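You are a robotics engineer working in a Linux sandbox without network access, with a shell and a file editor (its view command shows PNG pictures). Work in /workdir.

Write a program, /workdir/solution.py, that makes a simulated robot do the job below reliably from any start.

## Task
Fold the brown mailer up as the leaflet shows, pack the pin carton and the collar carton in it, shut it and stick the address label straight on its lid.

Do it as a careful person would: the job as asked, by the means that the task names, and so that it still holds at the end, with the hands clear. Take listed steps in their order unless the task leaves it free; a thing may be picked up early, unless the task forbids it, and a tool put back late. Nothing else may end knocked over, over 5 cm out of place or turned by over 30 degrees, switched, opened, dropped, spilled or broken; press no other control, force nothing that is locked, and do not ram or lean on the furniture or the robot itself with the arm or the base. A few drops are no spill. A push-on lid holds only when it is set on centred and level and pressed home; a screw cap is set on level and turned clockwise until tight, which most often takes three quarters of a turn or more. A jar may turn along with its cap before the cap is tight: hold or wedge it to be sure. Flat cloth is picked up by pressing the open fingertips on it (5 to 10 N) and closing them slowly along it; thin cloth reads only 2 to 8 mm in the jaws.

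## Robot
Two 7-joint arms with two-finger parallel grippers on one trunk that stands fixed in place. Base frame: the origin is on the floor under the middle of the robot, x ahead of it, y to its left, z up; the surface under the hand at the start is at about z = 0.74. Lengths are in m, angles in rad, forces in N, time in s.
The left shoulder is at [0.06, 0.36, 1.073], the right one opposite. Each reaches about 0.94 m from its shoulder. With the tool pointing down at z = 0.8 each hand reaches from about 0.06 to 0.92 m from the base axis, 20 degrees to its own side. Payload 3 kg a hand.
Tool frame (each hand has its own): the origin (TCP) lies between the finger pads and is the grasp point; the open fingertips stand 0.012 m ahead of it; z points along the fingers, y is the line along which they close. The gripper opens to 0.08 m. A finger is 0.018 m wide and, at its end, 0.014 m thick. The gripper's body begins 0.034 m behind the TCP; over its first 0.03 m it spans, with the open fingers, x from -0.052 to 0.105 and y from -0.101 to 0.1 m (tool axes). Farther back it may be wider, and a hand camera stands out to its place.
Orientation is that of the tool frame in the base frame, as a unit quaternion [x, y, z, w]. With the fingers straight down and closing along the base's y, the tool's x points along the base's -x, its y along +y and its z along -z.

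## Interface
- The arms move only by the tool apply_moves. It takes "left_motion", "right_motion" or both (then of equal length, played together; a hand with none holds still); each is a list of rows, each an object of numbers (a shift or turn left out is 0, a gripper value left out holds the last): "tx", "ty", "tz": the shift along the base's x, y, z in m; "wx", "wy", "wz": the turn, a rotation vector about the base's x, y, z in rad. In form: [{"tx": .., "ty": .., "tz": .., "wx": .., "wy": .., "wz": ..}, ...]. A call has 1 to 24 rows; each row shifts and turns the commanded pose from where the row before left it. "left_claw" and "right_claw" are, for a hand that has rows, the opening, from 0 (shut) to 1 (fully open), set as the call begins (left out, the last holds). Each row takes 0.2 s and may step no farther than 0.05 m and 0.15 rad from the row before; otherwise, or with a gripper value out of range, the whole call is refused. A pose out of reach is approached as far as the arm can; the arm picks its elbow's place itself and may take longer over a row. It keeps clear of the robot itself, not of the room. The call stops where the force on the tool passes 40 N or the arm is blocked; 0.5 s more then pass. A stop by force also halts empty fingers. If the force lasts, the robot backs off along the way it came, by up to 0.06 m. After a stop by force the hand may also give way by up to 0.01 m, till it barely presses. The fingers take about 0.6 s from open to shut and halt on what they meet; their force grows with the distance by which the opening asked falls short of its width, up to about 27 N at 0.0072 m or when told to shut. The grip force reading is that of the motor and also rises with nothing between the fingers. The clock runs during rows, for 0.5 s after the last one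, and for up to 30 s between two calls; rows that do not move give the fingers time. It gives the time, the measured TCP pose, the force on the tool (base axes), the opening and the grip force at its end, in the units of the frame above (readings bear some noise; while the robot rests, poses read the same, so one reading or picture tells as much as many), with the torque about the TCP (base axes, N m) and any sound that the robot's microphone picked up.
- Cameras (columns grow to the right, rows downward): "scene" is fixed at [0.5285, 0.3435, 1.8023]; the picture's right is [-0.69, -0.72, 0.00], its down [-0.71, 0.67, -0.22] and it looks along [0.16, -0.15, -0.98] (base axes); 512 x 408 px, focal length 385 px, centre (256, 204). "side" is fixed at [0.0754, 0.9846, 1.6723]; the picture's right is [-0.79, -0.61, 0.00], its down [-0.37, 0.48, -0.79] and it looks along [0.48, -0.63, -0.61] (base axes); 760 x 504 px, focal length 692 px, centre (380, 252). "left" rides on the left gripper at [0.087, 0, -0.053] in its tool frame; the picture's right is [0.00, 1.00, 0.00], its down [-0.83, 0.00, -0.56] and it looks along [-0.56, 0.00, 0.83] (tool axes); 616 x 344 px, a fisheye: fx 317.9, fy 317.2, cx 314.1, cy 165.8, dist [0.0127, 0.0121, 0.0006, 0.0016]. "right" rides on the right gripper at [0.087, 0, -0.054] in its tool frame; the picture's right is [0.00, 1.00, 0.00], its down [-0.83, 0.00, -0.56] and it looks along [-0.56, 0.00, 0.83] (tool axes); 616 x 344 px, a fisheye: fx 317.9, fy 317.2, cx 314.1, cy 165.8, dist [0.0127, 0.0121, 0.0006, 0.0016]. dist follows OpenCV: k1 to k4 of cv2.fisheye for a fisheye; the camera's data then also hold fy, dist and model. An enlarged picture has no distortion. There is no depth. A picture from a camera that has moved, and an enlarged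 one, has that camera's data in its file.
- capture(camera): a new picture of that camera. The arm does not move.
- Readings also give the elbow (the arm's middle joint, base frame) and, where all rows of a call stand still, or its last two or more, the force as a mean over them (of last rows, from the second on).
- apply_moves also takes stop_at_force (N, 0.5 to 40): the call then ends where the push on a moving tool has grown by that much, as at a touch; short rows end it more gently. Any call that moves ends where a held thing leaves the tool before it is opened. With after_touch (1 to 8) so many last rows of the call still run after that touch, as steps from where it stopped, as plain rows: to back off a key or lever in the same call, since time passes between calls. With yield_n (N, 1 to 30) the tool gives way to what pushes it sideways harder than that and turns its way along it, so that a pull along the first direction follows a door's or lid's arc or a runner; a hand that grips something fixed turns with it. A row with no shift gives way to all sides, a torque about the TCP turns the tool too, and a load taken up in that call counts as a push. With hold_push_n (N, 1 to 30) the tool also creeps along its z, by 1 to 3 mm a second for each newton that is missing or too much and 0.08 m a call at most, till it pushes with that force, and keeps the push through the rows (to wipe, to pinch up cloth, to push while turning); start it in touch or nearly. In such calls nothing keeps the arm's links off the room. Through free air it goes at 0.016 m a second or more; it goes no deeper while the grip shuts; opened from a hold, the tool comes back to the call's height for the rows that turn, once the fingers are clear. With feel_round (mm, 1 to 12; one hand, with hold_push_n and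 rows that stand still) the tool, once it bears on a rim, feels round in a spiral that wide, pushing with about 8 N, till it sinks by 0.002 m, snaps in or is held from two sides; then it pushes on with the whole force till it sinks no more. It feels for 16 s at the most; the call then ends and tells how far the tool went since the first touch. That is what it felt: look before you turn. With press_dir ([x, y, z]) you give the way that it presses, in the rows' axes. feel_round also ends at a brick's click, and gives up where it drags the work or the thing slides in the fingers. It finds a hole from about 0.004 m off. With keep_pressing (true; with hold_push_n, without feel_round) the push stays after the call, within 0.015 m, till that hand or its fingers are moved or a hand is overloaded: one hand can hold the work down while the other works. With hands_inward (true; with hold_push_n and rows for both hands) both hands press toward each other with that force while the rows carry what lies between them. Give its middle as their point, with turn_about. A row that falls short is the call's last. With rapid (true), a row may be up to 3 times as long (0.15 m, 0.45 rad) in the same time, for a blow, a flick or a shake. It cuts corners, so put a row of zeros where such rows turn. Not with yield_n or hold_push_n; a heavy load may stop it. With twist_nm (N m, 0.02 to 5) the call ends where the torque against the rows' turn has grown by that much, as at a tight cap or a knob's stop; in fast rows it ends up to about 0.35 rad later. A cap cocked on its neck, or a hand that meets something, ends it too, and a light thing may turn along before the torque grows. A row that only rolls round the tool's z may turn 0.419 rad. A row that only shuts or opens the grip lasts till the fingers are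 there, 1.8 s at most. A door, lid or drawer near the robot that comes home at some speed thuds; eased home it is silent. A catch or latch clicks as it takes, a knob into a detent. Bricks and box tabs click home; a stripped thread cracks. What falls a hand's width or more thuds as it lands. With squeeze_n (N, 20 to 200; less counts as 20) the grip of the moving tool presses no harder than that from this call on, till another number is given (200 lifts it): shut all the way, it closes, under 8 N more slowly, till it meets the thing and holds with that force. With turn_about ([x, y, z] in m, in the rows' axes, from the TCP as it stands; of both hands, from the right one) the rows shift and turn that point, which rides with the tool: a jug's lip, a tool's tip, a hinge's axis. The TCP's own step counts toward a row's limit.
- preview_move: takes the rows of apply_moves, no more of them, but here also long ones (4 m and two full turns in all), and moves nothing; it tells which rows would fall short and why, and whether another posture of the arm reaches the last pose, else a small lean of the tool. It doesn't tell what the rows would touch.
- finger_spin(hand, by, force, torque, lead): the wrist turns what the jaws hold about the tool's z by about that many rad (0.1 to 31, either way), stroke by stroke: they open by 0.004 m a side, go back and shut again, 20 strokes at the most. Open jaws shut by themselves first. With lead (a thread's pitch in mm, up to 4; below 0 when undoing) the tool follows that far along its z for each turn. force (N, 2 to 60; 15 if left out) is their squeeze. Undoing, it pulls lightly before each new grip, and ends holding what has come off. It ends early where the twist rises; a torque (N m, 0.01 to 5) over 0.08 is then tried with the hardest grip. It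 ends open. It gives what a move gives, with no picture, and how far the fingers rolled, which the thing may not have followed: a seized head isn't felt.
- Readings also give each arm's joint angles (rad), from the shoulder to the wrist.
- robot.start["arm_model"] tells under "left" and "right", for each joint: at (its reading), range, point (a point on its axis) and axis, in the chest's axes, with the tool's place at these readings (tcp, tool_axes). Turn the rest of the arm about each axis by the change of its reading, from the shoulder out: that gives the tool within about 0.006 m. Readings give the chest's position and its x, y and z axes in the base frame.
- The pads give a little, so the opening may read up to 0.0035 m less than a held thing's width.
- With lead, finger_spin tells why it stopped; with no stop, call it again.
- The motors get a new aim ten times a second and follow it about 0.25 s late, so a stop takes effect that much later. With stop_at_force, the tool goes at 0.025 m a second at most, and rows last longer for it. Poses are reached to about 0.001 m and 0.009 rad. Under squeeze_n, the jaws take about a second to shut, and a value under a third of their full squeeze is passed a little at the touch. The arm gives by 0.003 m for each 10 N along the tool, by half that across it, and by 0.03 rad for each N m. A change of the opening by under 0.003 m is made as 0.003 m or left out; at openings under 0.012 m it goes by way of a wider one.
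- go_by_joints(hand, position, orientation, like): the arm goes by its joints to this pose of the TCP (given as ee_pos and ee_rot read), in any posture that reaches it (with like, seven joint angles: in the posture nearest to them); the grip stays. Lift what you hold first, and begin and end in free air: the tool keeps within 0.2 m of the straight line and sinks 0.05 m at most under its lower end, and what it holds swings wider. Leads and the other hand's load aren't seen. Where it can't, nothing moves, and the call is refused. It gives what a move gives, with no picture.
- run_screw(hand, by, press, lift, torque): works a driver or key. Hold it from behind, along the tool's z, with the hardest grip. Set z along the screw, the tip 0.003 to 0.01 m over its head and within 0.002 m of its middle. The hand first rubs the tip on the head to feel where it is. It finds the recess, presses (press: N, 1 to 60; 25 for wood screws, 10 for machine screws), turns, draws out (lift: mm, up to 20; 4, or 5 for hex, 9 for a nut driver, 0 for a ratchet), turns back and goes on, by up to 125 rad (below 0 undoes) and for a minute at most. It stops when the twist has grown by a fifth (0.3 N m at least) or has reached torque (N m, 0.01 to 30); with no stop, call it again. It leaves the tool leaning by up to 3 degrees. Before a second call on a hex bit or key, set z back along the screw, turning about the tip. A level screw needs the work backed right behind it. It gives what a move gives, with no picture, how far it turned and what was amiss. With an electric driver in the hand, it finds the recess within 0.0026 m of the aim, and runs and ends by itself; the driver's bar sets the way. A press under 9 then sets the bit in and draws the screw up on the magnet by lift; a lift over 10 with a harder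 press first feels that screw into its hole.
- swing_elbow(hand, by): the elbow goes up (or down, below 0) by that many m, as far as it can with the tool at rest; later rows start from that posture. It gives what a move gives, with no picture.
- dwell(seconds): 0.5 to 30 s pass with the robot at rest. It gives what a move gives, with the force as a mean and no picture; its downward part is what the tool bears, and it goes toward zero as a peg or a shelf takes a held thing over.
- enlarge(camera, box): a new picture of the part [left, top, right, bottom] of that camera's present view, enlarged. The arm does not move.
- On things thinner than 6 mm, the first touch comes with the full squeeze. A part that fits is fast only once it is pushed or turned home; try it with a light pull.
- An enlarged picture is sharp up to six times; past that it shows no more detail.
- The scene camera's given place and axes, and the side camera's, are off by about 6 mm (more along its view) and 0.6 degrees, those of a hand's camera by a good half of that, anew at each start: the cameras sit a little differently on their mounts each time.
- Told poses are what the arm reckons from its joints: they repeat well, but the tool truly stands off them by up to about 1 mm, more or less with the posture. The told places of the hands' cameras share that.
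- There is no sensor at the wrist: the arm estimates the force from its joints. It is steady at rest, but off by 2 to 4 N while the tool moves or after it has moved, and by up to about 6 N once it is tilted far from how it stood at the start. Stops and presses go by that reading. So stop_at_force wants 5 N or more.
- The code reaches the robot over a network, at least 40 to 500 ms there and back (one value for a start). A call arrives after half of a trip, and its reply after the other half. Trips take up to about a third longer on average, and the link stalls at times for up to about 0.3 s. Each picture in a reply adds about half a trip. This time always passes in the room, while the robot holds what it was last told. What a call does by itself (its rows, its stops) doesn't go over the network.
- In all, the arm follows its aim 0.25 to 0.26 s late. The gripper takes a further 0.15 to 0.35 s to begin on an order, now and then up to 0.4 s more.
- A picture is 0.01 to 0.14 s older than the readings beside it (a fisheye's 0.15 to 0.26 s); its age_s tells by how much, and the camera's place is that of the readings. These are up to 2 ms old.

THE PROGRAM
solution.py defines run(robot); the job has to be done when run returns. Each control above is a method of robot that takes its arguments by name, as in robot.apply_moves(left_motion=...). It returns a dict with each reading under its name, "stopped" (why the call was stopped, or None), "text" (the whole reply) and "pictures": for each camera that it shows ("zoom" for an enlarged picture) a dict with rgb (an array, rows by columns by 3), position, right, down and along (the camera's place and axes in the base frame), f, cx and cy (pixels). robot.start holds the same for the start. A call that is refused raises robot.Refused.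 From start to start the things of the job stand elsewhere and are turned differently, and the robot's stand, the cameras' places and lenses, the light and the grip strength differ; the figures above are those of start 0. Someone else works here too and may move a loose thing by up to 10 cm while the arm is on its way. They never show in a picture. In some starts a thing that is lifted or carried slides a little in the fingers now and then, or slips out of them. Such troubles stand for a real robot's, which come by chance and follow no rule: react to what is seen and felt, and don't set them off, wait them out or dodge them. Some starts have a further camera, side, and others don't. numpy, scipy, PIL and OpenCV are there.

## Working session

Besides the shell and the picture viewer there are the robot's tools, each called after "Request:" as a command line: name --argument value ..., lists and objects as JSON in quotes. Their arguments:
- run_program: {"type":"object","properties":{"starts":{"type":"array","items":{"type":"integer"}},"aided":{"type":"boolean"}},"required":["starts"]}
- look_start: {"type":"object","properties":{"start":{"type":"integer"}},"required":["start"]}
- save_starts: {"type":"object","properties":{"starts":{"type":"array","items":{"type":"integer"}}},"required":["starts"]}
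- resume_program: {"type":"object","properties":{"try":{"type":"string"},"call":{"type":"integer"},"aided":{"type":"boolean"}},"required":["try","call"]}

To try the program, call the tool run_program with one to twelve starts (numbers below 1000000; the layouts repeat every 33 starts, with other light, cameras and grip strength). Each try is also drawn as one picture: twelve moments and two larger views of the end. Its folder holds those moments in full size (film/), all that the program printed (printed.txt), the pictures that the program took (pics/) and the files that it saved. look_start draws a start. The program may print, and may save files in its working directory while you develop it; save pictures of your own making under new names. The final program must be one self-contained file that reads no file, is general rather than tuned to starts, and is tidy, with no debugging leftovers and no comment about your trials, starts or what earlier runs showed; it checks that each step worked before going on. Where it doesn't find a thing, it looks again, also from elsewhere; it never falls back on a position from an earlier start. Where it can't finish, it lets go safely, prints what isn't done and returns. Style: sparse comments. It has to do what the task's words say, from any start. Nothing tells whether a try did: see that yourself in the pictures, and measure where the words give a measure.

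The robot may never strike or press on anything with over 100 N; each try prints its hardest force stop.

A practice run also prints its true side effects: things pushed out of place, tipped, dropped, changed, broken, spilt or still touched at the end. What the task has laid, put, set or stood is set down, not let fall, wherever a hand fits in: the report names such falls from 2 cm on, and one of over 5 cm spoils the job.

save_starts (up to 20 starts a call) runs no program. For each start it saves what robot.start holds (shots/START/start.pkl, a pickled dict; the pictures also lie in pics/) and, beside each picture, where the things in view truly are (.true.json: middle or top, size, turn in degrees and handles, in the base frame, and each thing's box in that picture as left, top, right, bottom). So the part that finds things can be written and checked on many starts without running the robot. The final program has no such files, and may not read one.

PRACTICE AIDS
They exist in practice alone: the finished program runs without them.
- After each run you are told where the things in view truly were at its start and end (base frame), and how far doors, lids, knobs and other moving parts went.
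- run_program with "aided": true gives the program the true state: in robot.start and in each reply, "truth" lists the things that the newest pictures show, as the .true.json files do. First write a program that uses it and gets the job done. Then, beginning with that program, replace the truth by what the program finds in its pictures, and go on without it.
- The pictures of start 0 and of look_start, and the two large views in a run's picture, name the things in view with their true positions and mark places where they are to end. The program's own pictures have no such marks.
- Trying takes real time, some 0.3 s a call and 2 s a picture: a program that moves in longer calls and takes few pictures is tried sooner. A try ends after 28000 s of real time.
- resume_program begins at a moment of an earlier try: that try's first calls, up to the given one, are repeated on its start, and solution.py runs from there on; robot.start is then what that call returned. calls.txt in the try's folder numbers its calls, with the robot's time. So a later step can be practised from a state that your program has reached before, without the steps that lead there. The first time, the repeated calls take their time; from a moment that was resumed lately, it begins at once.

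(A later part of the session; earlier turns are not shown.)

View /workdir/dev/b.png

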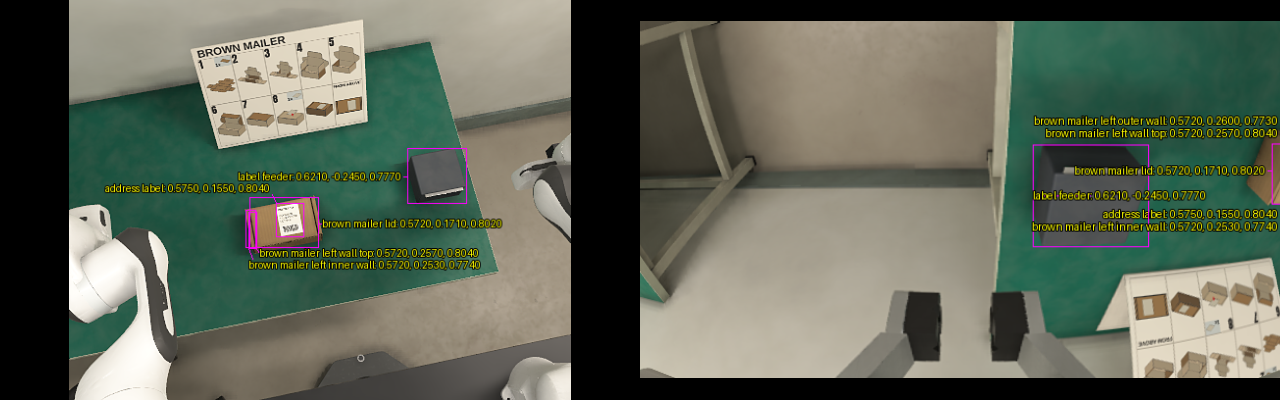

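```bash
cd /workdir; ls; ls src dev; wc -l src/*.py; cat src/a_motion.py src/b_model.py
```

```text
__pycache__
dev
pics
runs
shots
solution.py
src
start0
dev:
a.png
b.png
build.sh
clear.py
e1.py
e2.py
e3.py
e4.py
e5.py
e6.py
e7.py
e8.py
geom.py
kin.py
last.sh
lib0.py
rect.py
sheet0.png
sheet1.png
sheet2.png
show.sh
t1.py
table.py
tile.py

src:
a_motion.py
b_model.py
dbg.py
r.py
w1.py
w2.py
w3.py
w4.py
w5.py
w6.py
  248 src/a_motion.py
   59 src/b_model.py
   42 src/dbg.py
    8 src/r.py
   70 src/w1.py
   27 src/w2.py
   70 src/w3.py
   80 src/w4.py
  109 src/w5.py
   51 src/w6.py
  764 total
import math

import cv2
import numpy as np
from scipy.optimize import least_squares
from scipy.spatial.transform import Rotation as Rot

HANDS = ("left", "right")
OTHER = {"left": "right", "right": "left"}

TRAVEL_Z = 1060

# Points of the hand in the tool frame (mm).
TIP = (0, 0, 12)
TIP_AHEAD = (-9, 0, 12)  # fingertip edge on the side away from the camera
TIP_BEHIND = (9, 0, 12)


class Failed(Exception):
    pass


def cos(a):
    return math.cos(math.radians(a))


def sin(a):
    return math.sin(math.radians(a))


def wrap(a):
    return (a + 180) % 360 - 180


def rot(axis, a):
    return Rot.from_euler(axis, a, degrees=True)


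def hand_rot(camera, lean=0.0, towards=None):
    """Fingers down, camera at this bearing, wrist leant towards a bearing (the camera's by default)."""
    towards = camera if towards is None else towards
    tilt = Rot.from_rotvec(math.radians(lean) * np.array([-sin(towards), cos(towards), 0]))
    return tilt * rot("z", camera) * rot("x", 180)


class Frame:
    """A level frame on the table; all lengths in this program are in mm, angles in degrees."""

    def __init__(self, x, y, z, yaw):
        self.origin = np.array([x, y, z], float)
        self.yaw = yaw
        self.rot = rot("z", yaw)

    def point(self, p):
        return self.origin + self.rot.apply(np.asarray(p, float))

    def local(self, p):
        return self.rot.inv().apply(np.asarray(p, float) - self.origin)

    def pose(self, p, q, at=TIP):
        """The tool pose that puts the hand's point `at` on p."""
        q = self.rot * q
        return self.point(p) - q.apply(np.asarray(at, float)), q


WORLD = Frame(0, 0, 0, 0)


class Chain:
    """One arm's joints. It tells from which posture a path keeps clear of their ends."""

    def __init__(self, start, hand):
        model = start["arm_model"][hand]
        chest, axes = np.array(start["chest position"]), np.array(start["chest axes"])
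        self.outward = 1 if hand == "left" else -1
        self.zero, self.range = np.array(model["at"]), np.array(model["range"])
        self.points = chest + np.array(model["point"]) @ axes
        self.axes = np.array(model["axis"]) @ axes
        self.axes /= np.linalg.norm(self.axes, axis=1)[:, None]
        self.tcp, self.tool = chest + np.array(model["tcp"]) @ axes, (np.array(model["tool_axes"]) @ axes).T

    def forward(self, joints):
        turn, shift, points, axes = np.eye(3), np.zeros(3), [], []
        for point, axis, by in zip(self.points, self.axes, joints - self.zero):
            points.append(turn @ point + shift)
            axes.append(turn @ axis)
            step = cv2.Rodrigues(axes[-1] * by)[0]
            turn, shift = step @ turn, step @ (shift - points[-1]) + points[-1]
        return turn @ self.tcp + shift, turn @ self.tool, np.array(points), np.array(axes)

    def jacobian(self, joints):
        tcp, tool, points, axes = self.forward(joints)
        return tcp, tool, np.vstack([np.cross(axes, tcp - points).T, 0.3 * axes.T])

    def follow(self, joints, poses):
        """The joint angles along a path, each step taken with the least joint motion; None if out of reach."""
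        trace = []
        for p, q in poses:
            for _ in range(80):
                tcp, tool, J = self.jacobian(joints)
                error = np.r_[p / 1000 - tcp, 0.3 * cv2.Rodrigues(q.as_matrix() @ tool.T)[0].ravel()]
                size = np.linalg.norm(error)
                if size < 0.002:
                    break
                joints = joints + J.T @ np.linalg.solve(J @ J.T + 1e-4 * np.eye(6), error * min(1, 0.03 / size))
                trace.append(joints)
            else:
                return None
        return np.array(trace or [joints])

    def swings(self, pose, wrist):
        """The postures that the arm passes through as its elbow swings with the tool held at this pose."""
        p, q = pose
        reach = p / 1000 - self.points[0]
        seed = np.array([math.atan2(reach[1], reach[0]), 0.3, 0, 2, wrist, 1, -0.8])
        _, tool, _, axes = self.forward(seed)
        roll = (Rot.align_vectors([tool[:, 2]], [q.apply([0, 0, 1])])[0] * q).apply([1, 0, 0]) @ tool
        seed[6] += math.atan2(roll[1], roll[0]) * np.sign(axes[6] @ tool[:, 2])
        first = self.follow(seed, [pose])
        if first is None:
            return
        yield first[-1]
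        for sign in (1, -1):
            joints, way = first[-1], sign * np.linalg.svd(self.jacobian(first[-1])[2])[2][-1]
            for _ in range(8):
                free = np.linalg.svd(self.jacobian(joints)[2])[2][-1]
                way = free * np.sign(free @ way)
                trace = self.follow(joints + 0.35 * way, [pose])
                if trace is None:
                    break
                joints = trace[-1]
                yield joints

    def postures(self, poses, wrists=(0,)):
        """(merit, joints) for the first pose, the roomiest for the whole path first."""
        found = []
        for wrist in wrists:
            for joints in self.swings(poses[0], wrist):
                joints = joints - 2 * np.pi * np.round((joints - self.range.mean(1)) / (2 * np.pi))
                trace = self.follow(joints, poses)
                if trace is not None and min(self.forward(j)[2][3][2] for j in trace[::4]) > 1.05:
                    room = min((trace - self.range[:, 0]).min(), (self.range[:, 1] - trace).min(), 0.5)
                    if room > 0.03:
                        twist = 0.05 * abs(joints[2]) + (0.1 * np.abs(trace[:, 4]).max() if len(wrists) == 1 else 0)
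                        found.append((room - twist, joints))
        return sorted(found, key=lambda f: -f[0])


class Arms:
    def __init__(self, robot):
        self.robot = robot
        self.last = robot.start
        self.chains = {hand: Chain(robot.start, hand) for hand in HANDS}
        self.aim = {}
        self.heard = []
        self.sync(*HANDS)

    def pose(self, hand):
        return np.array(self.last[hand + "_ee_pos"]) * 1000, Rot.from_quat(self.last[hand + "_ee_rot"])

    def at(self, hand, point=TIP):
        p, q = self.pose(hand)
        return p + q.apply(np.asarray(point, float))

    def force(self, hand):
        return np.array(self.last[hand + "_contact_force"])

    def width(self, hand):
        return self.last[hand + "_grip_width"] * 1000

    def sync(self, *hands):
        for hand in hands:
            self.aim[hand] = self.pose(hand)

    def rows(self, paths, speed, spin):
        rows = {hand: [] for hand in paths}
        now = dict(self.aim)
        for i in range(max(map(len, paths.values()))):
            steps = {}
            for hand, path in paths.items():
                p, q = path[min(i, len(path) - 1)]
                steps[hand] = np.r_[(p - now[hand][0]) / 1000, (q * now[hand][1].inv()).as_rotvec()]
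                now[hand] = (p, q)
            seconds = max(max(1000 * np.linalg.norm(s[:3]) / speed, math.degrees(np.linalg.norm(s[3:])) / spin)
                          for s in steps.values())
            n = max(1, math.ceil(seconds / 0.2 - 1e-6))
            for hand, s in steps.items():
                rows[hand] += [dict(zip(("tx", "ty", "tz", "wx", "wy", "wz"), map(float, s / n)))] * n
        return rows, now

    def move(self, paths, speed=200, spin=40, rest=0, jaws=None, **options):
        """Runs each hand through its poses. False if the move was stopped."""
        paths = {hand: path if isinstance(path, list) else [path] for hand, path in paths.items()}
        rows, end = self.rows(paths, speed, spin)
        for hand, opening in (jaws or {}).items():
            options[hand + "_claw"] = float(np.clip(opening / 80, 0, 1))
        rows = {hand: r + [{"tx": 0.0}] * rest for hand, r in rows.items()}
        for i in range(0, len(next(iter(rows.values()))), 24):
            chunk = {hand + "_motion": r[i:i + 24] for hand, r in rows.items()}
            self.last = self.robot.apply_moves(**chunk, **options)
            self.heard += [line for line in self.last["text"].splitlines() if line.startswith("heard")]
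            if self.last["stopped"] or "out of reach" in self.last["text"]:
                self.sync(*paths)
                return False
        self.aim = end
        return True

    def ready(self, hand, poses, upright=True):
        """Goes, high over everything, to a posture that suits these poses; it ends over the first."""
        p, q = self.aim[hand]
        if p[2] < TRAVEL_Z - 20:
            self.move({hand: (np.r_[p[:2], TRAVEL_Z], q)})
        p, q = poses[0]
        if upright:
            poses = [(np.r_[p[:2], TRAVEL_Z], Rot.align_vectors([[0, 0, -1]], [q.apply([0, 0, 1])])[0] * q)] + poses
        p, q = poses[0]
        for _, joints in self.chains[hand].postures(poses, (0,) if upright else (0, -2, 2))[:12:2]:
            try:
                self.last = self.robot.go_by_joints(hand=hand, position=(p / 1000).tolist(),
                                                    orientation=q.as_quat().tolist(), like=joints.tolist())
            except self.robot.Refused as e:
                print('refused', joints.round(1), e)
                continue
            self.sync(hand)
            return
        raise Failed(f"the {hand} arm can't reach its work")

    def shifted(self, hand, by):
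        p, q = self.aim[hand]
        return p + by, q

    def grip(self, hand, opening, rest=4):
        self.move({hand: self.aim[hand]}, rest=rest, jaws={hand: opening})
        return self.width(hand)

    def wait(self, seconds):
        self.last = self.robot.dwell(seconds=seconds)

    def touch_down(self, hand, depth):
        """Sinks until the hand touches something. False if it doesn't within this depth."""
        return not self.move({hand: self.shifted(hand, [0, 0, -depth])}, speed=10, stop_at_force=6)

    def press(self, hand, force=25):
        self.move({hand: self.aim[hand]}, rest=8, hold_push_n=force, keep_pressing=True, press_dir=[0, 0, -1])

    def rise(self, hand, by):
        self.move({hand: self.shifted(hand, [0, 0, by])}, speed=100, rest=1)
        self.sync(hand)


# The mailer's frame: x along the front wall, y towards the lid, the origin under the middle of the base.
HALF_X, HALF_Y = 88.2, 51.4
EAR_X, WING_X = 85, 77
LID_Y, TUCK_Y, END_Y = 114.5, 214.2, 270
TOP_X, INNER_X, END_X = 151.3, 158.1, 218
HEIGHT = 64.6


def mirrored(half):
    return half + [(-x, y) for x, y in reversed(half)]


def make_panels():
    """name: (parent, a point of the crease, the way out from it, outline), all on the flat blank."""
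    panels = {
        "base": (None, None, None, mirrored([(HALF_X, -HALF_Y), (HALF_X, HALF_Y)])),
        "front": ("base", (0, -HALF_Y), (0, -1),
                  mirrored([(EAR_X, -HALF_Y), (EAR_X, -114), (10, -114), (7, -107), (0.1, -104)])),
        "back": ("base", (0, HALF_Y), (0, 1), mirrored([(EAR_X, HALF_Y), (EAR_X, LID_Y)])),
        "lid": ("back", (0, LID_Y), (0, 1), mirrored([(WING_X, LID_Y), (WING_X, TUCK_Y)])),
        "tuck": ("lid", (0, TUCK_Y), (0, 1),
                 mirrored([(72, TUCK_Y), (72, 250), (69.3, 260), (62, 267.3), (52, END_Y)])),
    }
    ear = [(EAR_X, 54), (132, 54), (132, 96), (108, 111), (EAR_X, 112)]
    wing = [(WING_X, 116), (95, 122), (109, 132), (121, 145), (131, 160), (131, 188), (WING_X, 206)]
    for s in (-1, 1):
        def side(points):
            return [(s * x, y) for x, y in points]

        def strip(x0, y0, x1, y1):
            return side([(x0, -y0), (x1, -y1), (x1, y1), (x0, y0)])

        panels.update({
            ("front ear", s): ("front", (s * EAR_X, 0), (s, 0), side([(x, -y) for x, y in ear])),
            ("back ear", s): ("back", (s * EAR_X, 0), (s, 0), side(ear)),
            ("wing", s): ("lid", (s * WING_X, 0), (s, 0), side(wing)),
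            ("outer", s): ("base", (s * HALF_X, 0), (s, 0), strip(HALF_X, 53, TOP_X, 53)),
            ("top", s): (("outer", s), (s * TOP_X, 0), (s, 0), strip(TOP_X, 53, INNER_X, 53)),
            ("inner", s): (("top", s), (s * INNER_X, 0), (s, 0), strip(INNER_X, 48.5, END_X, 46)),
        })
    return panels


PANELS = make_panels()


def folded(name, points, folds):
    """Where points of a flat panel (x, y, height over the card's middle) get to with these fold angles."""
    points = np.array(points, float) + [0, 0, 1.5]
    while name != "base":
        parent, crease, (ox, oy), _ = PANELS[name]
        if folds.get(name):
            pivot = np.array([*crease, 1.5])
            turn = Rot.from_rotvec(math.radians(folds[name]) * np.array([oy, -ox, 0]))
            points = turn.apply(points - pivot) + pivot
        name = parent
    return points
```

```bash
cd /workdir; cat src/dbg.py src/w1.py src/w2.py src/w3.py
```

```text
# ---- dev only
from PIL import Image
TRUTH = {}
class Spy:
    def __init__(s, robot):
        s._r = robot; s.start = robot.start; s.Refused = robot.Refused; s.n = 0; s._take(robot.start)
    def _take(s, r):
        for t in r.get('truth', []): TRUTH[t['name'].replace('brown mailer ', '')] = dict(t, n=s.n)
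    def __getattr__(s, k):
        f = getattr(s._r, k)
        def g(**kw):
            r = f(**kw); s.n += 1; s._take(r)
            if r.get('stopped') and 'stop_at_force' not in kw: print(f'  [{s.n}] STOPPED', r['stopped'][:150])
            if k == 'apply_moves':
                for l in r['text'].split('\n'):
                    if l.strip() and not l.startswith(('time', 'left_', 'right_', 'chest', 'left joints', 'right joints', 'stopped', 'stops so far')): print(f'   [{s.n}]>', l[:200])
            return r
        return g
def true_frame():
    t = TRUTH['brown mailer']; return Frame(t['centre'][0] * 1000, t['centre'][1] * 1000, 740, t['yaw'])
def rep(A, M, tag='', only=None):
    R = M.rot.inv(); f = lambda v: '[' + ' '.join(f'{x:.0f}' for x in v) + ']'
    m = TRUTH['brown mailer']; c = M.local(np.array(m['centre']) * 1000)
    ab = lambda n: ''.join(w[0] for w in n.split()) if n != 'lid' else 'lid'
    hs = [f"{h[0].upper()} e{f(R.apply(A.pose(h)[0] - A.aim[h][0]))} F{f(R.apply(A.force(h)))} w{A.width(h):.0f}" for h in HANDS]
    ang = ' '.join(f"{ab(n)}={t['now']:.0f}{'' if t['n'] == A.robot.n else '?'}" for n, t in sorted(TRUTH.items()) if 'now' in t and abs(t['now']) > 1.5 and (only is None or ab(n) in only.split()))
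    print(f"[{A.robot.n}] {tag} t={A.last['time']:.0f}", *hs, f"M {c[0]:.0f},{c[1]:.0f},{c[2]:.0f} {wrap(m['yaw'] - M.yaw):.0f} t{m['tilt']}", ang)
def snap(A, cam, name):
    p = A.robot.capture(camera=cam)['pictures'][cam]; Image.fromarray(p['rgb']).save(name + '.png'); return p
CAMS = {}
def zoom(A, cam, pt, half, name):
    if cam not in CAMS: CAMS[cam] = A.robot.capture(camera=cam)['pictures'][cam]
    p = CAMS[cam]; d = np.asarray(pt) / 1000 - p['position']; z = d @ p['along']
    u = p['cx'] + p['f'] * (d @ p['right']) / z; v = p['cy'] + p['f'] * (d @ p['down']) / z; h = half / 1000 * p['f'] / z
    H, W = p['rgb'].shape[:2]
    r = A.robot.enlarge(camera=cam, box=[int(max(0, u - h)), int(max(0, v - h * H / W)), int(min(W, u + h)), int(min(H, v + h * H / W))])
    Image.fromarray(r['pictures']['zoom']['rgb']).save(name + '.png')
def done(): print('.\n' * 2 + ' ' * 3000)
def joints(A, tag=''):
    print(tag, *[h[0].upper() + ' ' + ' '.join(f'{v:.2f}' for v in A.last[h + '_joint angles']) for h in HANDS])


def lift_edge(A, hand, M, hinge, length, pose_at):
    """Raises a flat panel by friction on its cut edge, then gets the fingertips under it.

    pose_at(out, z, lean) is the pose with the fingertips' edge that far out from the box's middle.
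    """
    def on_arc(r, a, z0):
        return pose_at(hinge + r * cos(a), z0 + r * sin(a), 0)

    def under(a, lean, depth, overlap):
        r = length - overlap
        return pose_at(hinge + r * cos(a) - depth * sin(lean), 1.5 + r * sin(a) - depth * cos(lean), lean)

    A.move({hand: pose_at(hinge + length + 6, 6, 0)}, speed=100, rest=1)
    A.sync(hand)
    A.touch_down(hand, 12)
    z0 = M.local(A.at(hand))[2] + 0.3
    A.move({hand: on_arc(length + 4, 0, z0)}, speed=10)
    A.move({hand: on_arc(length - 5, 0, z0)}, speed=10, rest=1); rep(A, M, f'push z0={z0:.1f}')
    A.move({hand: [on_arc(length - 5, a, z0) for a in range(7, 43, 7)]}, speed=15, rest=3); rep(A, M, 'up')
    A.move({hand: [on_arc(length + 20, 42, z0), pose_at(hinge + length + 10, 25, 15), under(12, 15, 9, -8)]}, speed=50); rep(A, M, 'off')
    A.move({hand: [under(12, 15, 9, 3), under(20, 25, 10, 3), under(30, 30, 12, 2), under(38, 30, 15, 1)]}, speed=20); rep(A, M, 'under')


def fold_front(A, M):
    def pose_at(out, z, lean):
        return M.pose([0, -out, z], hand_rot(-90, lean), TIP_AHEAD)

    def behind(a):
        r, lean = 50, np.interp(a, [30, 60, 90, 150], [30, 45, 50, 35])
        return pose_at(51.4 + r * cos(a) + 1.5 * sin(a), 1.5 + r * sin(a) - 1.5 * cos(a), lean)

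    hold = lambda z: M.pose([0, 44, z], hand_rot(90, 30), TIP_BEHIND)
    A.move({"left": hold(100), "right": pose_at(125, 100, 0)}, jaws={"left": 60, "right": 48})
    A.move({"left": hold(8)}); A.touch_down("left", 10); A.press("left"); rep(A, M, 'hold')
    lift_edge(A, "right", M, 51.4, 62.6, pose_at)
    A.move({"right": [behind(a) for a in range(40, 141, 10)]}, speed=40); rep(A, M, '140')
    A.move({"right": [behind(a) for a in range(144, 157, 3)]}, speed=15); A.wait(4); rep(A, M, '164')
    A.move({"right": [behind(a) for a in range(150, 69, -10)]}, speed=40); rep(A, M, 'back')
    A.move({"right": [pose_at(100, 60, 40), pose_at(110, 130, 0)]})
    A.rise("left", 100); rep(A, M, 'free')


def fold_back(A, M):
    def pose_at(out, z, lean):
        return M.pose([0, out, z], hand_rot(90, lean), TIP_AHEAD)

    def behind(a):
        r, lean = 52, np.interp(a, [90, 150], [50, 35])
        return pose_at(51.4 + r * cos(a) + 1.5 * sin(a), 1.5 + r * sin(a) - 1.5 * cos(a), lean)

    hold = lambda z: M.pose([-156, 0, z], hand_rot(180, 30), TIP_BEHIND)
    A.move({"left": pose_at(280, 100, 0), "right": hold(130)}, jaws={"left": 40, "right": 70})
    A.move({"right": hold(8)}); A.touch_down("right", 10); A.press("right", 30); rep(A, M, 'hold')
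    lift_edge(A, "left", M, 214.2, 55.8, pose_at)
    swing = [pose_at(*p) for p in ((242, 49, 35), (220, 101, 40), (168, 156, 45), (116, 181, 45))]
    A.move({"left": swing}, speed=70); A.wait(3); rep(A, M, 'swing', 'bw lid tf')
    A.move({"left": [pose_at(170, 158, 45), pose_at(225, 120, 45), pose_at(245, 100, 45)]}, speed=70); rep(A, M, 'let go', 'bw lid tf')
    for y, z, lean in ((240, 47, 45), (185, 28, 45), (150, 28, 45), (120, 30, 46), (95, 38, 50), (70, 50, 52)):
        A.move({"left": pose_at(y, z, lean)}, speed=60); rep(A, M, f'{y},{z}', 'bw lid tf')
    A.move({"left": [behind(a) for a in range(80, 141, 10)]}, speed=40); rep(A, M, '140')
    A.move({"left": [behind(a) for a in range(144, 157, 3)]}, speed=15); A.wait(4); rep(A, M, '164')
    zoom(A, 'side', M.point([0, 0, 50]), 250, 'z0')
    A.move({"left": [behind(a) for a in range(150, 69, -10)]}, speed=40); rep(A, M, 'back')
    A.move({"left": [pose_at(170, 70, 45), pose_at(200, 150, 0)]})
    A.rise("right", 100); rep(A, M, 'free')
    zoom(A, 'side', M.point([0, 0, 50]), 250, 'z1')




def nook_point(nook, yaw, gap):
    x, y, sx, sy = nook
    wide, deep = 9 * abs(cos(yaw)) + 14 * abs(sin(yaw)), 9 * abs(sin(yaw)) + 14 * abs(cos(yaw))
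    return np.array([x + sx * (wide + gap), y + sy * (deep + gap), 0])


def cage(A, M, nooks, places):
    def pose(hand, F, gap, z):
        p = F.point(nook_point(nooks[hand], F.yaw, gap)); p[2] = z
        return Frame(0, 0, 0, 0).pose(p, hand_rot(180))
    A.move({h: pose(h, M, 6, 840) for h in HANDS}, jaws={h: 0 for h in HANDS})
    A.move({h: pose(h, M, 6, 746) for h in HANDS}, speed=100, rest=1); A.sync(*HANDS)
    z = {}
    for h in HANDS:
        A.touch_down(h, 10); z[h] = A.at(h)[2] + 1.3
        A.move({h: pose(h, M, 6, z[h])})
    print(z)
    A.move({h: pose(h, M, 1.5, z[h]) for h in HANDS}, speed=20); rep(A, M, 'caged')
    for F in places:
        Fs = [Frame(*(M.origin + (F.origin - M.origin) * t), M.yaw + (F.yaw - M.yaw) * t) for t in np.linspace(0, 1, 8)[1:]]
        A.move({h: [pose(h, G, 1.5, z[h]) for G in Fs] for h in HANDS}, speed=25, stop_at_force=10); rep(A, F, 'moved')
        print('   tip z', [float(round(A.at(h)[2] - z[h], 1)) for h in HANDS]); M = F; print(A.last['stopped'])
    A.move({h: [pose(h, M, 5, z[h] + 1), pose(h, M, 5, 840)] for h in HANDS}); rep(A, M, 'free')




SIDE_HAND = {1: "right", -1: "left"}


def wall_pinch(M, s, z=48, lean=35):
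    """Across the front wall, from its end on side s."""
    return M.pose([s * 52, -HALF_Y - 1, z], hand_rot(90 - 90 * s, lean))


def take_wall(A, M, s, lean=35, then=()):
    hand = SIDE_HAND[s]
    path = [wall_pinch(M, s, z, lean) for z in (130, 48)]
    A.ready(hand, path + list(then))
    A.move({hand: path[0]}, jaws={hand: 40})
    A.move({hand: path[1]}, speed=80, rest=1)
    return A.grip(hand, 0, rest=5)


def leave_wall(A, hand):
    A.grip(hand, 30)
    A.move({hand: A.shifted(hand, [0, 0, 60])})


def turn_box(A, M, F):
    frames = [Frame(*(M.origin + (F.origin - M.origin) * t), M.yaw + wrap(F.yaw - M.yaw) * t) for t in np.linspace(0, 1, 10)[1:]]
    path = [wall_pinch(G, -1, 48.5, 0) for G in frames]
    take_wall(A, M, -1, 0, path)
    A.move({"left": path}, speed=60, spin=25, rest=2); rep(A, F, 'turned')
    leave_wall(A, "left")


def start_back_ear(A, M, s):
    hand = SIDE_HAND[s]
    pose = lambda u, y, z=28: M.pose([s * u, y, z], hand_rot(90 - 90 * s, 40, 90 - 105 * s), TIP_AHEAD)
    A.ready(hand, [pose(190, 36, 130), pose(114, 36), pose(104, -6)])
    A.move({hand: pose(190, 36, 130)}, jaws={hand: 80})
    A.move({hand: [pose(150, 36), pose(114, 36)]}, speed=80)
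    A.move({hand: pose(114, 20)}, speed=30)
    A.move({hand: [pose(112, 8), pose(104, -8), pose(98, -12)]}, speed=30, jaws={hand: 40}); rep(A, M, 'pushed')
    A.wait(3)
    A.move({hand: [pose(112, 5), pose(150, 5), pose(190, 0, 130)]}, speed=80); rep(A, M, 'out')


def fold_ear(A, M, s, end, peak=150):
    """end is 1 for the back ear, -1 for the front ear."""
    hand = SIDE_HAND[s]

    def behind(a, r=37, z=0):
        lean = np.interp(a, [25, 60, 90], [28, 22, 16]) if end > 0 else 0
        off = 1.5 + 7 * abs(sin(a)) + 9 * abs(cos(a))
        p = [s * (EAR_X + r * cos(a) + off * sin(a)), end * (HALF_Y + 1 - r * sin(a) + off * cos(a)), z + (32 if end > 0 else 24)]
        return M.pose(p, hand_rot(-90, lean), (0, s * 47, 12))

    tag = ('r' if s > 0 else 'l') + ('b' if end > 0 else 'f') + 'e'
    only = 'fw bw lid ' + tag
    first = 25 if end > 0 else -35
    p, q = behind(first)
    over = p + M.rot.apply([s * 30, -20, 100]), q
    A.ready(hand, [over] + [behind(a) for a in (first, 60, 100, peak)])
    A.move({hand: over}, jaws={hand: 80})
    A.move({hand: [(p + M.rot.apply([s * 25, 0, 0]), q), (p, q)] if end > 0 else (p, q)}, speed=80)
    rep(A, M, 'start', only)
    for lo, hi in ((-15, 15), (35, 60), (75, 105), (120, 135), (142, peak)):
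        if hi > first + 5:
            A.move({hand: [behind(a) for a in np.linspace(lo, hi, 3)]}, speed=40); rep(A, M, f'{hi}', only)
    A.wait(4); rep(A, M, 'held', only); joints(A)
    A.move({hand: [behind(a) for a in range(peak - 15, 59, -15)]}, speed=50); rep(A, M, 'back', only)
    p, q = behind(60)
    A.move({hand: (p + M.rot.apply([s * 30, -20 * (end > 0), 110]), q)}); rep(A, M, 'free', only)
```

```bash
cd /workdir; cat src/w4.py src/w5.py src/w6.py src/r.py; cat dev/build.sh dev/show.sh dev/last.sh
```

```text
def hold_down(A, hand, pose_at, force=25, opening=0):
    """pose_at(height) is the hand's pose that far over the spot."""
    A.ready(hand, [pose_at(80), pose_at(0)])
    A.move({hand: pose_at(80)}, jaws={hand: opening})
    A.move({hand: pose_at(5)}, speed=100)
    A.touch_down(hand, 10)
    A.press(hand, force)


def raise_side(A, M, s):
    hand = SIDE_HAND[s]

    def pose_at(out, z, lean):
        return M.pose([s * out, -60, z], hand_rot(90 - 90 * s, lean), TIP_AHEAD)

    def behind(a, r=116):
        return pose_at(HALF_X + r * cos(a), 1.5 + r * sin(a), np.interp(a, [20, 50], [33, 45]))

    only = 'fw bw row rwt riw low lwt liw rbe rfe lbe lfe'
    A.ready(hand, [pose_at(230, 100, 0), pose_at(230, 5, 0), pose_at(205, 25, 30), behind(60), behind(105)])
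    A.move({hand: pose_at(230, 100, 0)}, jaws={hand: 64})
    lift_edge(A, hand, M, 156, END_X - 156, pose_at)
    for lo, hi in ((20, 40), (50, 70), (80, 104)):
        A.move({hand: [behind(a) for a in np.linspace(lo, hi, 3)]}, speed=60); rep(A, M, f'{hi}', only)
    A.wait(3)
    A.move({hand: [behind(a) for a in (90, 75, 60, 45)] + [pose_at(215, 110, 40)]}, speed=70); rep(A, M, 'let go', only)


def roll_side(A, M, s):
    hand = SIDE_HAND[s]

    def pad_at(u, z, opening):
        return M.pose([s * (u + opening / 2), -8, z], hand_rot(-90))

    def behind(a, r=36):
        return pad_at(85 - r * sin(a) + np.interp(a, [70, 90], [15.5, 0]), 68 + r * cos(a), 80)

    only = 'fw bw row rwt riw low lwt liw rbe rfe lbe lfe'
    A.ready(hand, [pad_at(200, 104, 80), behind(90), pad_at(80, 24, 10)])
    A.move({hand: [pad_at(200, 200, 80), pad_at(200, 95, 80)]}, jaws={hand: 80})
    A.move({hand: [pad_at(150, 104, 80), behind(0)]}, speed=50); rep(A, M, 'up', only)
    A.move({hand: [behind(a) for a in range(15, 91, 15)]}, speed=30); rep(A, M, '90', only)
    A.grip(OTHER[hand], 30)
    A.move({OTHER[hand]: A.shifted(OTHER[hand], M.rot.apply([-s * 80, 0, 100]))})
    A.move({hand: pad_at(50, 66, 52)}, speed=25, jaws={hand: 52})
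    A.move({hand: pad_at(52, 45, 52)}, speed=25); rep(A, M, '45', only)
    A.move({hand: pad_at(56, 30, 40)}, speed=25, jaws={hand: 40})
    A.move({hand: pad_at(68, 24, 24)}, speed=25, jaws={hand: 24}); rep(A, M, '24', only)
    seat_tab(A, M, s)


def seat_tab(A, M, s):
    hand = SIDE_HAND[s]
    only = 'fw bw row rwt riw low lwt liw'
    def pad_at(u, z, opening):
        return M.pose([s * (u + opening / 2), -8, z], hand_rot(-90))
    def R(tag): rep(A, M, f'{tag} z={M.local(A.at(hand))[2]:.1f} w={A.width(hand):.1f} g={A.last[hand + "_grasp_force"]}', only)
    A.heard.clear()
    A.move({hand: pad_at(72, 27, 19)}, speed=25, jaws={hand: 19}, rest=1)
    for w in range(3):
        A.move({hand: pad_at(77.8, 27, 14)}, speed=20, jaws={hand: 14}, rest=3); R('14')
        while not A.move({hand: pad_at(80, 27, 10)}, speed=20, jaws={hand: 0}, rest=7, squeeze_n=20): pass
        R('shut')
        for z in (17, 12, 8, 4):
            A.move({hand: pad_at(80, z, 10)}, speed=10, rest=2); R(f'  z{z}')
            if A.heard or A.force(hand)[2] > 34: break
        if A.heard: break
    A.move({hand: pad_at(65, 14, 40)}, speed=20, jaws={hand: 40}, rest=2); R('open')
    A.move({hand: pad_at(65, 130, 40)}); R('free')


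def square_back(A, M, hand, s):
    pose = lambda y, z: M.pose([s * 50, y, z], hand_rot(90 - 90 * s))
    A.ready(hand, [pose(65, 250), pose(-10, 195)])
    A.move({hand: [pose(68, 250), pose(68, 195)]}, jaws={hand: 80}, speed=100)
    A.move({hand: pose(-8, 195)}, speed=60, rest=3); rep(A, M, 'squared', 'fw bw lid tf')
    A.move({hand: pose(45, 195)}, speed=25); rep(A, M, 'eased', 'fw bw lid tf')
    A.move({hand: pose(45, 260)})


def pack(A, M, name, x):
    t = TRUTH[name]; hand = "left"
    size = np.array(t['size']) * 1000
    C = Frame(t['centre'][0] * 1000, t['centre'][1] * 1000, 740, t['yaw'])
    if cos(C.yaw - 130) < 0:
        C = Frame(*C.origin, C.yaw + 180)
    pick = lambda z: C.pose([12, 0, z], hand_rot(0))
    put = lambda z, y=-9.5: M.pose([x, y, z], hand_rot(-90))
    A.ready(hand, [pick(100), pick(10)])
    A.move({hand: [pick(60), pick(size[2] - 10)]}, speed=150, jaws={hand: 80}, rest=1)
    A.move({hand: A.aim[hand]}, rest=7, jaws={hand: 0}, squeeze_n=20); rep(A, M, f'gripped {A.width(hand):.1f}', 'bw')
    A.ready(hand, [put(200, -45), put(22)])
    A.move({hand: [put(90, -45), put(85)]}, speed=150)
    A.move({hand: put(24 if x > 0 else 22)}, speed=60, rest=1); rep(A, M, 'down', 'bw lid'); print(M.local(np.array(TRUTH[name]['centre']) * 1000).round(1), TRUTH[name]['yaw'], TRUTH[name]['tilt'])
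    A.grip(hand, size[1] + 9)
    A.move({hand: [put(80), put(100, -45)]}); rep(A, M, 'free', 'bw lid'); print(M.local(np.array(TRUTH[name]['centre']) * 1000).round(1), TRUTH[name]['yaw'], TRUTH[name]['tilt'])


def wing_pose(M, s, a, opening, lean=65, r=None):
    """The fingertip nearer the front bears on the back of the wing at this fold."""
    r = np.interp(a, [90, 150], [36, 30]) if r is None else r
    back = np.interp(a, [70, 110], [14, 0])
    p = [s * (WING_X + r * cos(a) + 5.5 * sin(a)), HALF_Y + 1 - r * sin(a) + 1.5 * cos(a) + back + opening / 2, 112]
    return M.pose(p, hand_rot(90 - 90 * s, lean))


def fold_wing(A, M, s, peak=160):
    hand = SIDE_HAND[s]
    only = 'bw lid tf rlw llw'
    over = wing_pose(M, s, -15, 70, r=100)
    over = over[0] + [0, 0, 60], over[1]
    A.ready(hand, [over] + [wing_pose(M, s, a, 70) for a in (-15, 90)] + [wing_pose(M, s, peak, 20)])
    A.move({hand: over}, jaws={hand: 70})
    A.move({hand: wing_pose(M, s, -25, 70)}, speed=100); rep(A, M, 'start', only)
    for lo, hi in ((-10, 20), (35, 65), (80, 110)):
        A.move({hand: [wing_pose(M, s, a, 70) for a in np.linspace(lo, hi, 3)]}, speed=40); rep(A, M, f'{hi}', only)
    for a in (125, 140, 150, peak):
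        w = np.interp(a, [90, 150], [36, 30]) * sin(a) + 5 + (8 if a < 145 else 0)
        A.move({hand: wing_pose(M, s, a, w)}, speed=30, jaws={hand: w}, rest=2); rep(A, M, f'{a}', only)
    A.wait(4); rep(A, M, 'held', only); joints(A)
    A.move({hand: wing_pose(M, s, 130, 45)}, speed=30, jaws={hand: 45})
    A.move({hand: [wing_pose(M, s, a, 70) for a in (110, 85, 70)]}, speed=50, jaws={hand: 70}); rep(A, M, 'back', only)
    A.move({hand: A.shifted(hand, M.rot.apply([s * 80, 0, 60]))}); rep(A, M, 'free', only)


def take_side(A, M, s):
    hand = SIDE_HAND[s]
    pose = lambda z: M.pose([s * 84.8, -30, z], hand_rot(-90, 20))
    over = M.pose([s * 84.8, -45, 110], hand_rot(-90, 20))
    A.ready(hand, [over, pose(48)])
    A.move({hand: over}, jaws={hand: 36})
    A.move({hand: pose(48)}, speed=80, rest=1)
    return A.grip(hand, 0, rest=6)


def leave_side(A, M, s):
    hand = SIDE_HAND[s]
    A.grip(hand, 36)
    A.sync(hand)
    A.move({hand: A.shifted(hand, M.rot.apply([0, -20, 60]))})


def ridge(lid):
    return np.array([HALF_Y + 0.5 - (TUCK_Y - LID_Y) * sin(lid), HEIGHT + (TUCK_Y - LID_Y) * cos(lid)])


def fold_tuck(A, M, hand):
    only = 'bw lid tf rlw llw'
    pose = lambda y, z: M.pose([0, y, z], hand_rot(180))

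    def palm_on_tip(tuck):
        lid = np.interp(tuck, [17, 85], [0, 5])
        y, z = ridge(lid) + (END_Y - TUCK_Y) * np.array([-sin(lid + tuck), cos(lid + tuck)])
        return pose(y + 26, z + 1.5 * sin(lid + tuck) - 46)

    p, q = palm_on_tip(17)
    A.ready(hand, [(p, q), pose(-35, 66)])
    A.move({hand: (p + [0, 0, 8], q)}, jaws={hand: 80}, speed=100, rest=1)
    for lo, hi in ((17, 30), (35, 45), (50, 65), (70, 85)):
        A.move({hand: [palm_on_tip(a) for a in np.linspace(lo, hi, 3)]}, speed=25); rep(A, M, f'{hi}', only)
    A.wait(4)
    A.move({hand: [palm_on_tip(a) for a in (70, 55, 40)]}, speed=50)
    A.move({hand: A.shifted(hand, [0, 0, 50])}); rep(A, M, 'free', only)


def shut_lid(A, M, hand):
    only = 'bw lid tf rlw llw'
    pose = lambda y, z: M.pose([0, y, z], hand_rot(180))

    def roof(lid, tuck, opening):
        front = 180 - lid - tuck
        depth = (opening - 1.5 / cos(front) - 1.5 / cos(lid)) / (sin(front) / cos(front) + sin(lid) / cos(lid))
        y, z = ridge(lid)
        return pose(y + (depth * sin(lid) + 1.5) / cos(lid) - opening / 2, z - depth)

    y, z = ridge(0)
    A.move({hand: pose(y - 6, z + 50)}, jaws={hand: 42}, rest=2)
    for dz in (20, 0, -7):
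        A.move({hand: pose(y - 6, z + dz)}, speed=30); rep(A, M, f'dz{dz}', only)
    for lo, hi, w in ((3, 15, 38), (20, 30, 38), (34, 42, 44), (45, 50, 52), (53, 57, 60), (60, 66, 60)):
        if not A.move({hand: [roof(a, 114, w) for a in np.linspace(lo, hi, 3)]}, speed=30, jaws={hand: w}): return
        rep(A, M, f'{hi}', only)
    for y, z, w in ((-30, 76, 60), (-36, 72, 44), (-42, 68, 32), (-42, 65, 32), (-42, 62, 32), (-42, 58, 32)):
        A.move({hand: pose(y, z)}, speed=15, rest=1, jaws={hand: w}); rep(A, M, f'z{z} {M.local(A.at(hand))[2]:.1f}', only)
    A.wait(5)
    A.move({hand: pose(-42, 90)}, speed=20); rep(A, M, 'up', only)
    A.move({hand: pose(-42, 200)}); rep(A, M, 'free', only)


def label_rot(pitch, skew=0, flip=0):
    """In the label's frame, whose y runs from the free end towards the feeder."""
    return rot("x", -pitch) * rot("z", skew) * hand_rot(180 * flip, 90, -90)


def lab(A, M, tag):
    t = TRUTH['address label']; f = TRUTH['label feeder']
    print(f"[{A.robot.n}] {tag} w={A.width('right'):.1f} F={A.force('right').round(0)} FL={A.force('left').round(0)} tip", M.local(A.at('right')).round(1), 'label', M.local(np.array(t['centre']) * 1000).round(0), wrap(t['yaw'] - M.yaw), t['tilt'], t.get('foot_top_z'), '' if t['n'] == A.robot.n else '?', 'feeder', f['centre'], f['yaw'])


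def take_label(A, L, q):
    hand = "right"
    pose = lambda y, z: L.pose([0, y, z], q)
    A.ready(hand, [pose(-70, 130), pose(-55, 15), pose(-24, 0), pose(-40, 80)], upright=False); joints(A)
    look = WORLD.pose([600, -70, 900], hand_rot(90, 35))
    A.ready('left', [look]); A.move({'left': look}, jaws={'left': 80})
    A.move({hand: [pose(-55, 15), pose(-50, 2)]}, speed=100, jaws={hand: 30})
    A.move({hand: pose(-24, 0)}, speed=40, rest=1); lab(A, L, 'at'); snap(A, 'left', 'l0'); snap(A, 'right', 'r0')
    A.move({hand: A.aim[hand]}, rest=7, jaws={hand: 0}, squeeze_n=20); lab(A, L, 'shut'); snap(A, 'left', 'l1'); snap(A, 'right', 'r1')
    for i, (y, z) in enumerate(((-22, 10), (-20, 22), (-22, 40), (-30, 70))):
        A.move({hand: pose(y, z)}, speed=25, rest=1); lab(A, L, f'{y},{z}'); snap(A, 'left', f'l{i + 2}')
    snap(A, 'right', 'r2'); joints(A)


def lid_z(y):
    return 66 - 0.045 * (HALF_Y - y)


def stick_label(A, M, q, x=17):
    pose = lambda y, h: M.pose([x, y, lid_z(y) + h], q)
    dab = lambda y, h, lean: M.pose([x, y, lid_z(y) + h], hand_rot(90, lean), TIP_BEHIND if lean else TIP)
    A.ready("left", [WORLD.pose([480, 520, 1000], hand_rot(90))])
    A.ready("right", [pose(-40, 200), pose(-10, 36), pose(-18, 14), pose(-70, 60)], upright=False); joints(A)
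    A.move({"right": pose(-10, 45)}, speed=100, rest=2); lab(A, M, 'over'); zoom(A, 'side', M.point([0, 0, 70]), 110, 'z0')
    A.move({"right": [pose(-10, 34), pose(-14.5, 24), pose(-17.5, 15)]}, speed=15, rest=2); lab(A, M, 'laid'); zoom(A, 'side', M.point([0, 0, 70]), 110, 'z1')
    side = dab(50, 60, 25); side = side[0] + M.rot.apply([-150, 0, 0]), side[1]
    A.ready("left", [side, dab(36, 0, 25)])
    A.move({"left": [side, dab(50, 40, 25), dab(36, 5, 25)]}, speed=100, jaws={"left": 16})
    A.touch_down("left", 10); A.press("left", 10); lab(A, M, 'pressed'); zoom(A, 'side', M.point([0, 0, 70]), 110, 'z2')
    A.move({"right": pose(-13, 24)}, speed=20, jaws={"right": 16}, rest=2); lab(A, M, 'open')
    A.move({"right": [pose(-35, 28), pose(-60, 36)]}, speed=20); lab(A, M, 'out'); zoom(A, 'side', M.point([0, 0, 70]), 110, 'z3')
    A.move({"right": pose(-70, 150)})
    A.ready("right", [WORLD.pose([480, -400, 1000], hand_rot(180))])
    A.rise("left", 20); lab(A, M, 'risen')
    for y in (32, 17, 2, -13, -28):
        A.move({"left": [dab(y, 12, 0), dab(y, 3, 0)]}, speed=60)
        A.move({"left": dab(y, -5, 0)}, speed=15, rest=3); lab(A, M, f'dab {y} {M.local(A.at("left"))[2]:.1f}')
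        A.move({"left": dab(y, 12, 0)}, speed=60)
    A.ready("left", [WORLD.pose([480, 520, 1000], hand_rot(90))]); A.wait(5); lab(A, M, 'end'); zoom(A, 'side', M.point([0, 0, 70]), 110, 'z4'); zoom(A, 'scene', M.point([0, 0, 70]), 130, 'z5')


def run(robot):
    A = Arms(Spy(robot)); A.wait(0.5)
    M = Frame(571, 172, 740, -90)
    stick_label(A, M, label_rot(30, 0, 0))
    rep(A, M, 'end')
    done()
cd /workdir; cat src/a_motion.py src/b_model.py src/dbg.py src/w*.py src/r.py > solution.py; python3 -m py_compile solution.py
d=$(/workdir/dev/last.sh); grep -v '^[ .]*$' $d/printed.txt | cut -c1-230
ls -d /workdir/runs/* | tail -1
```

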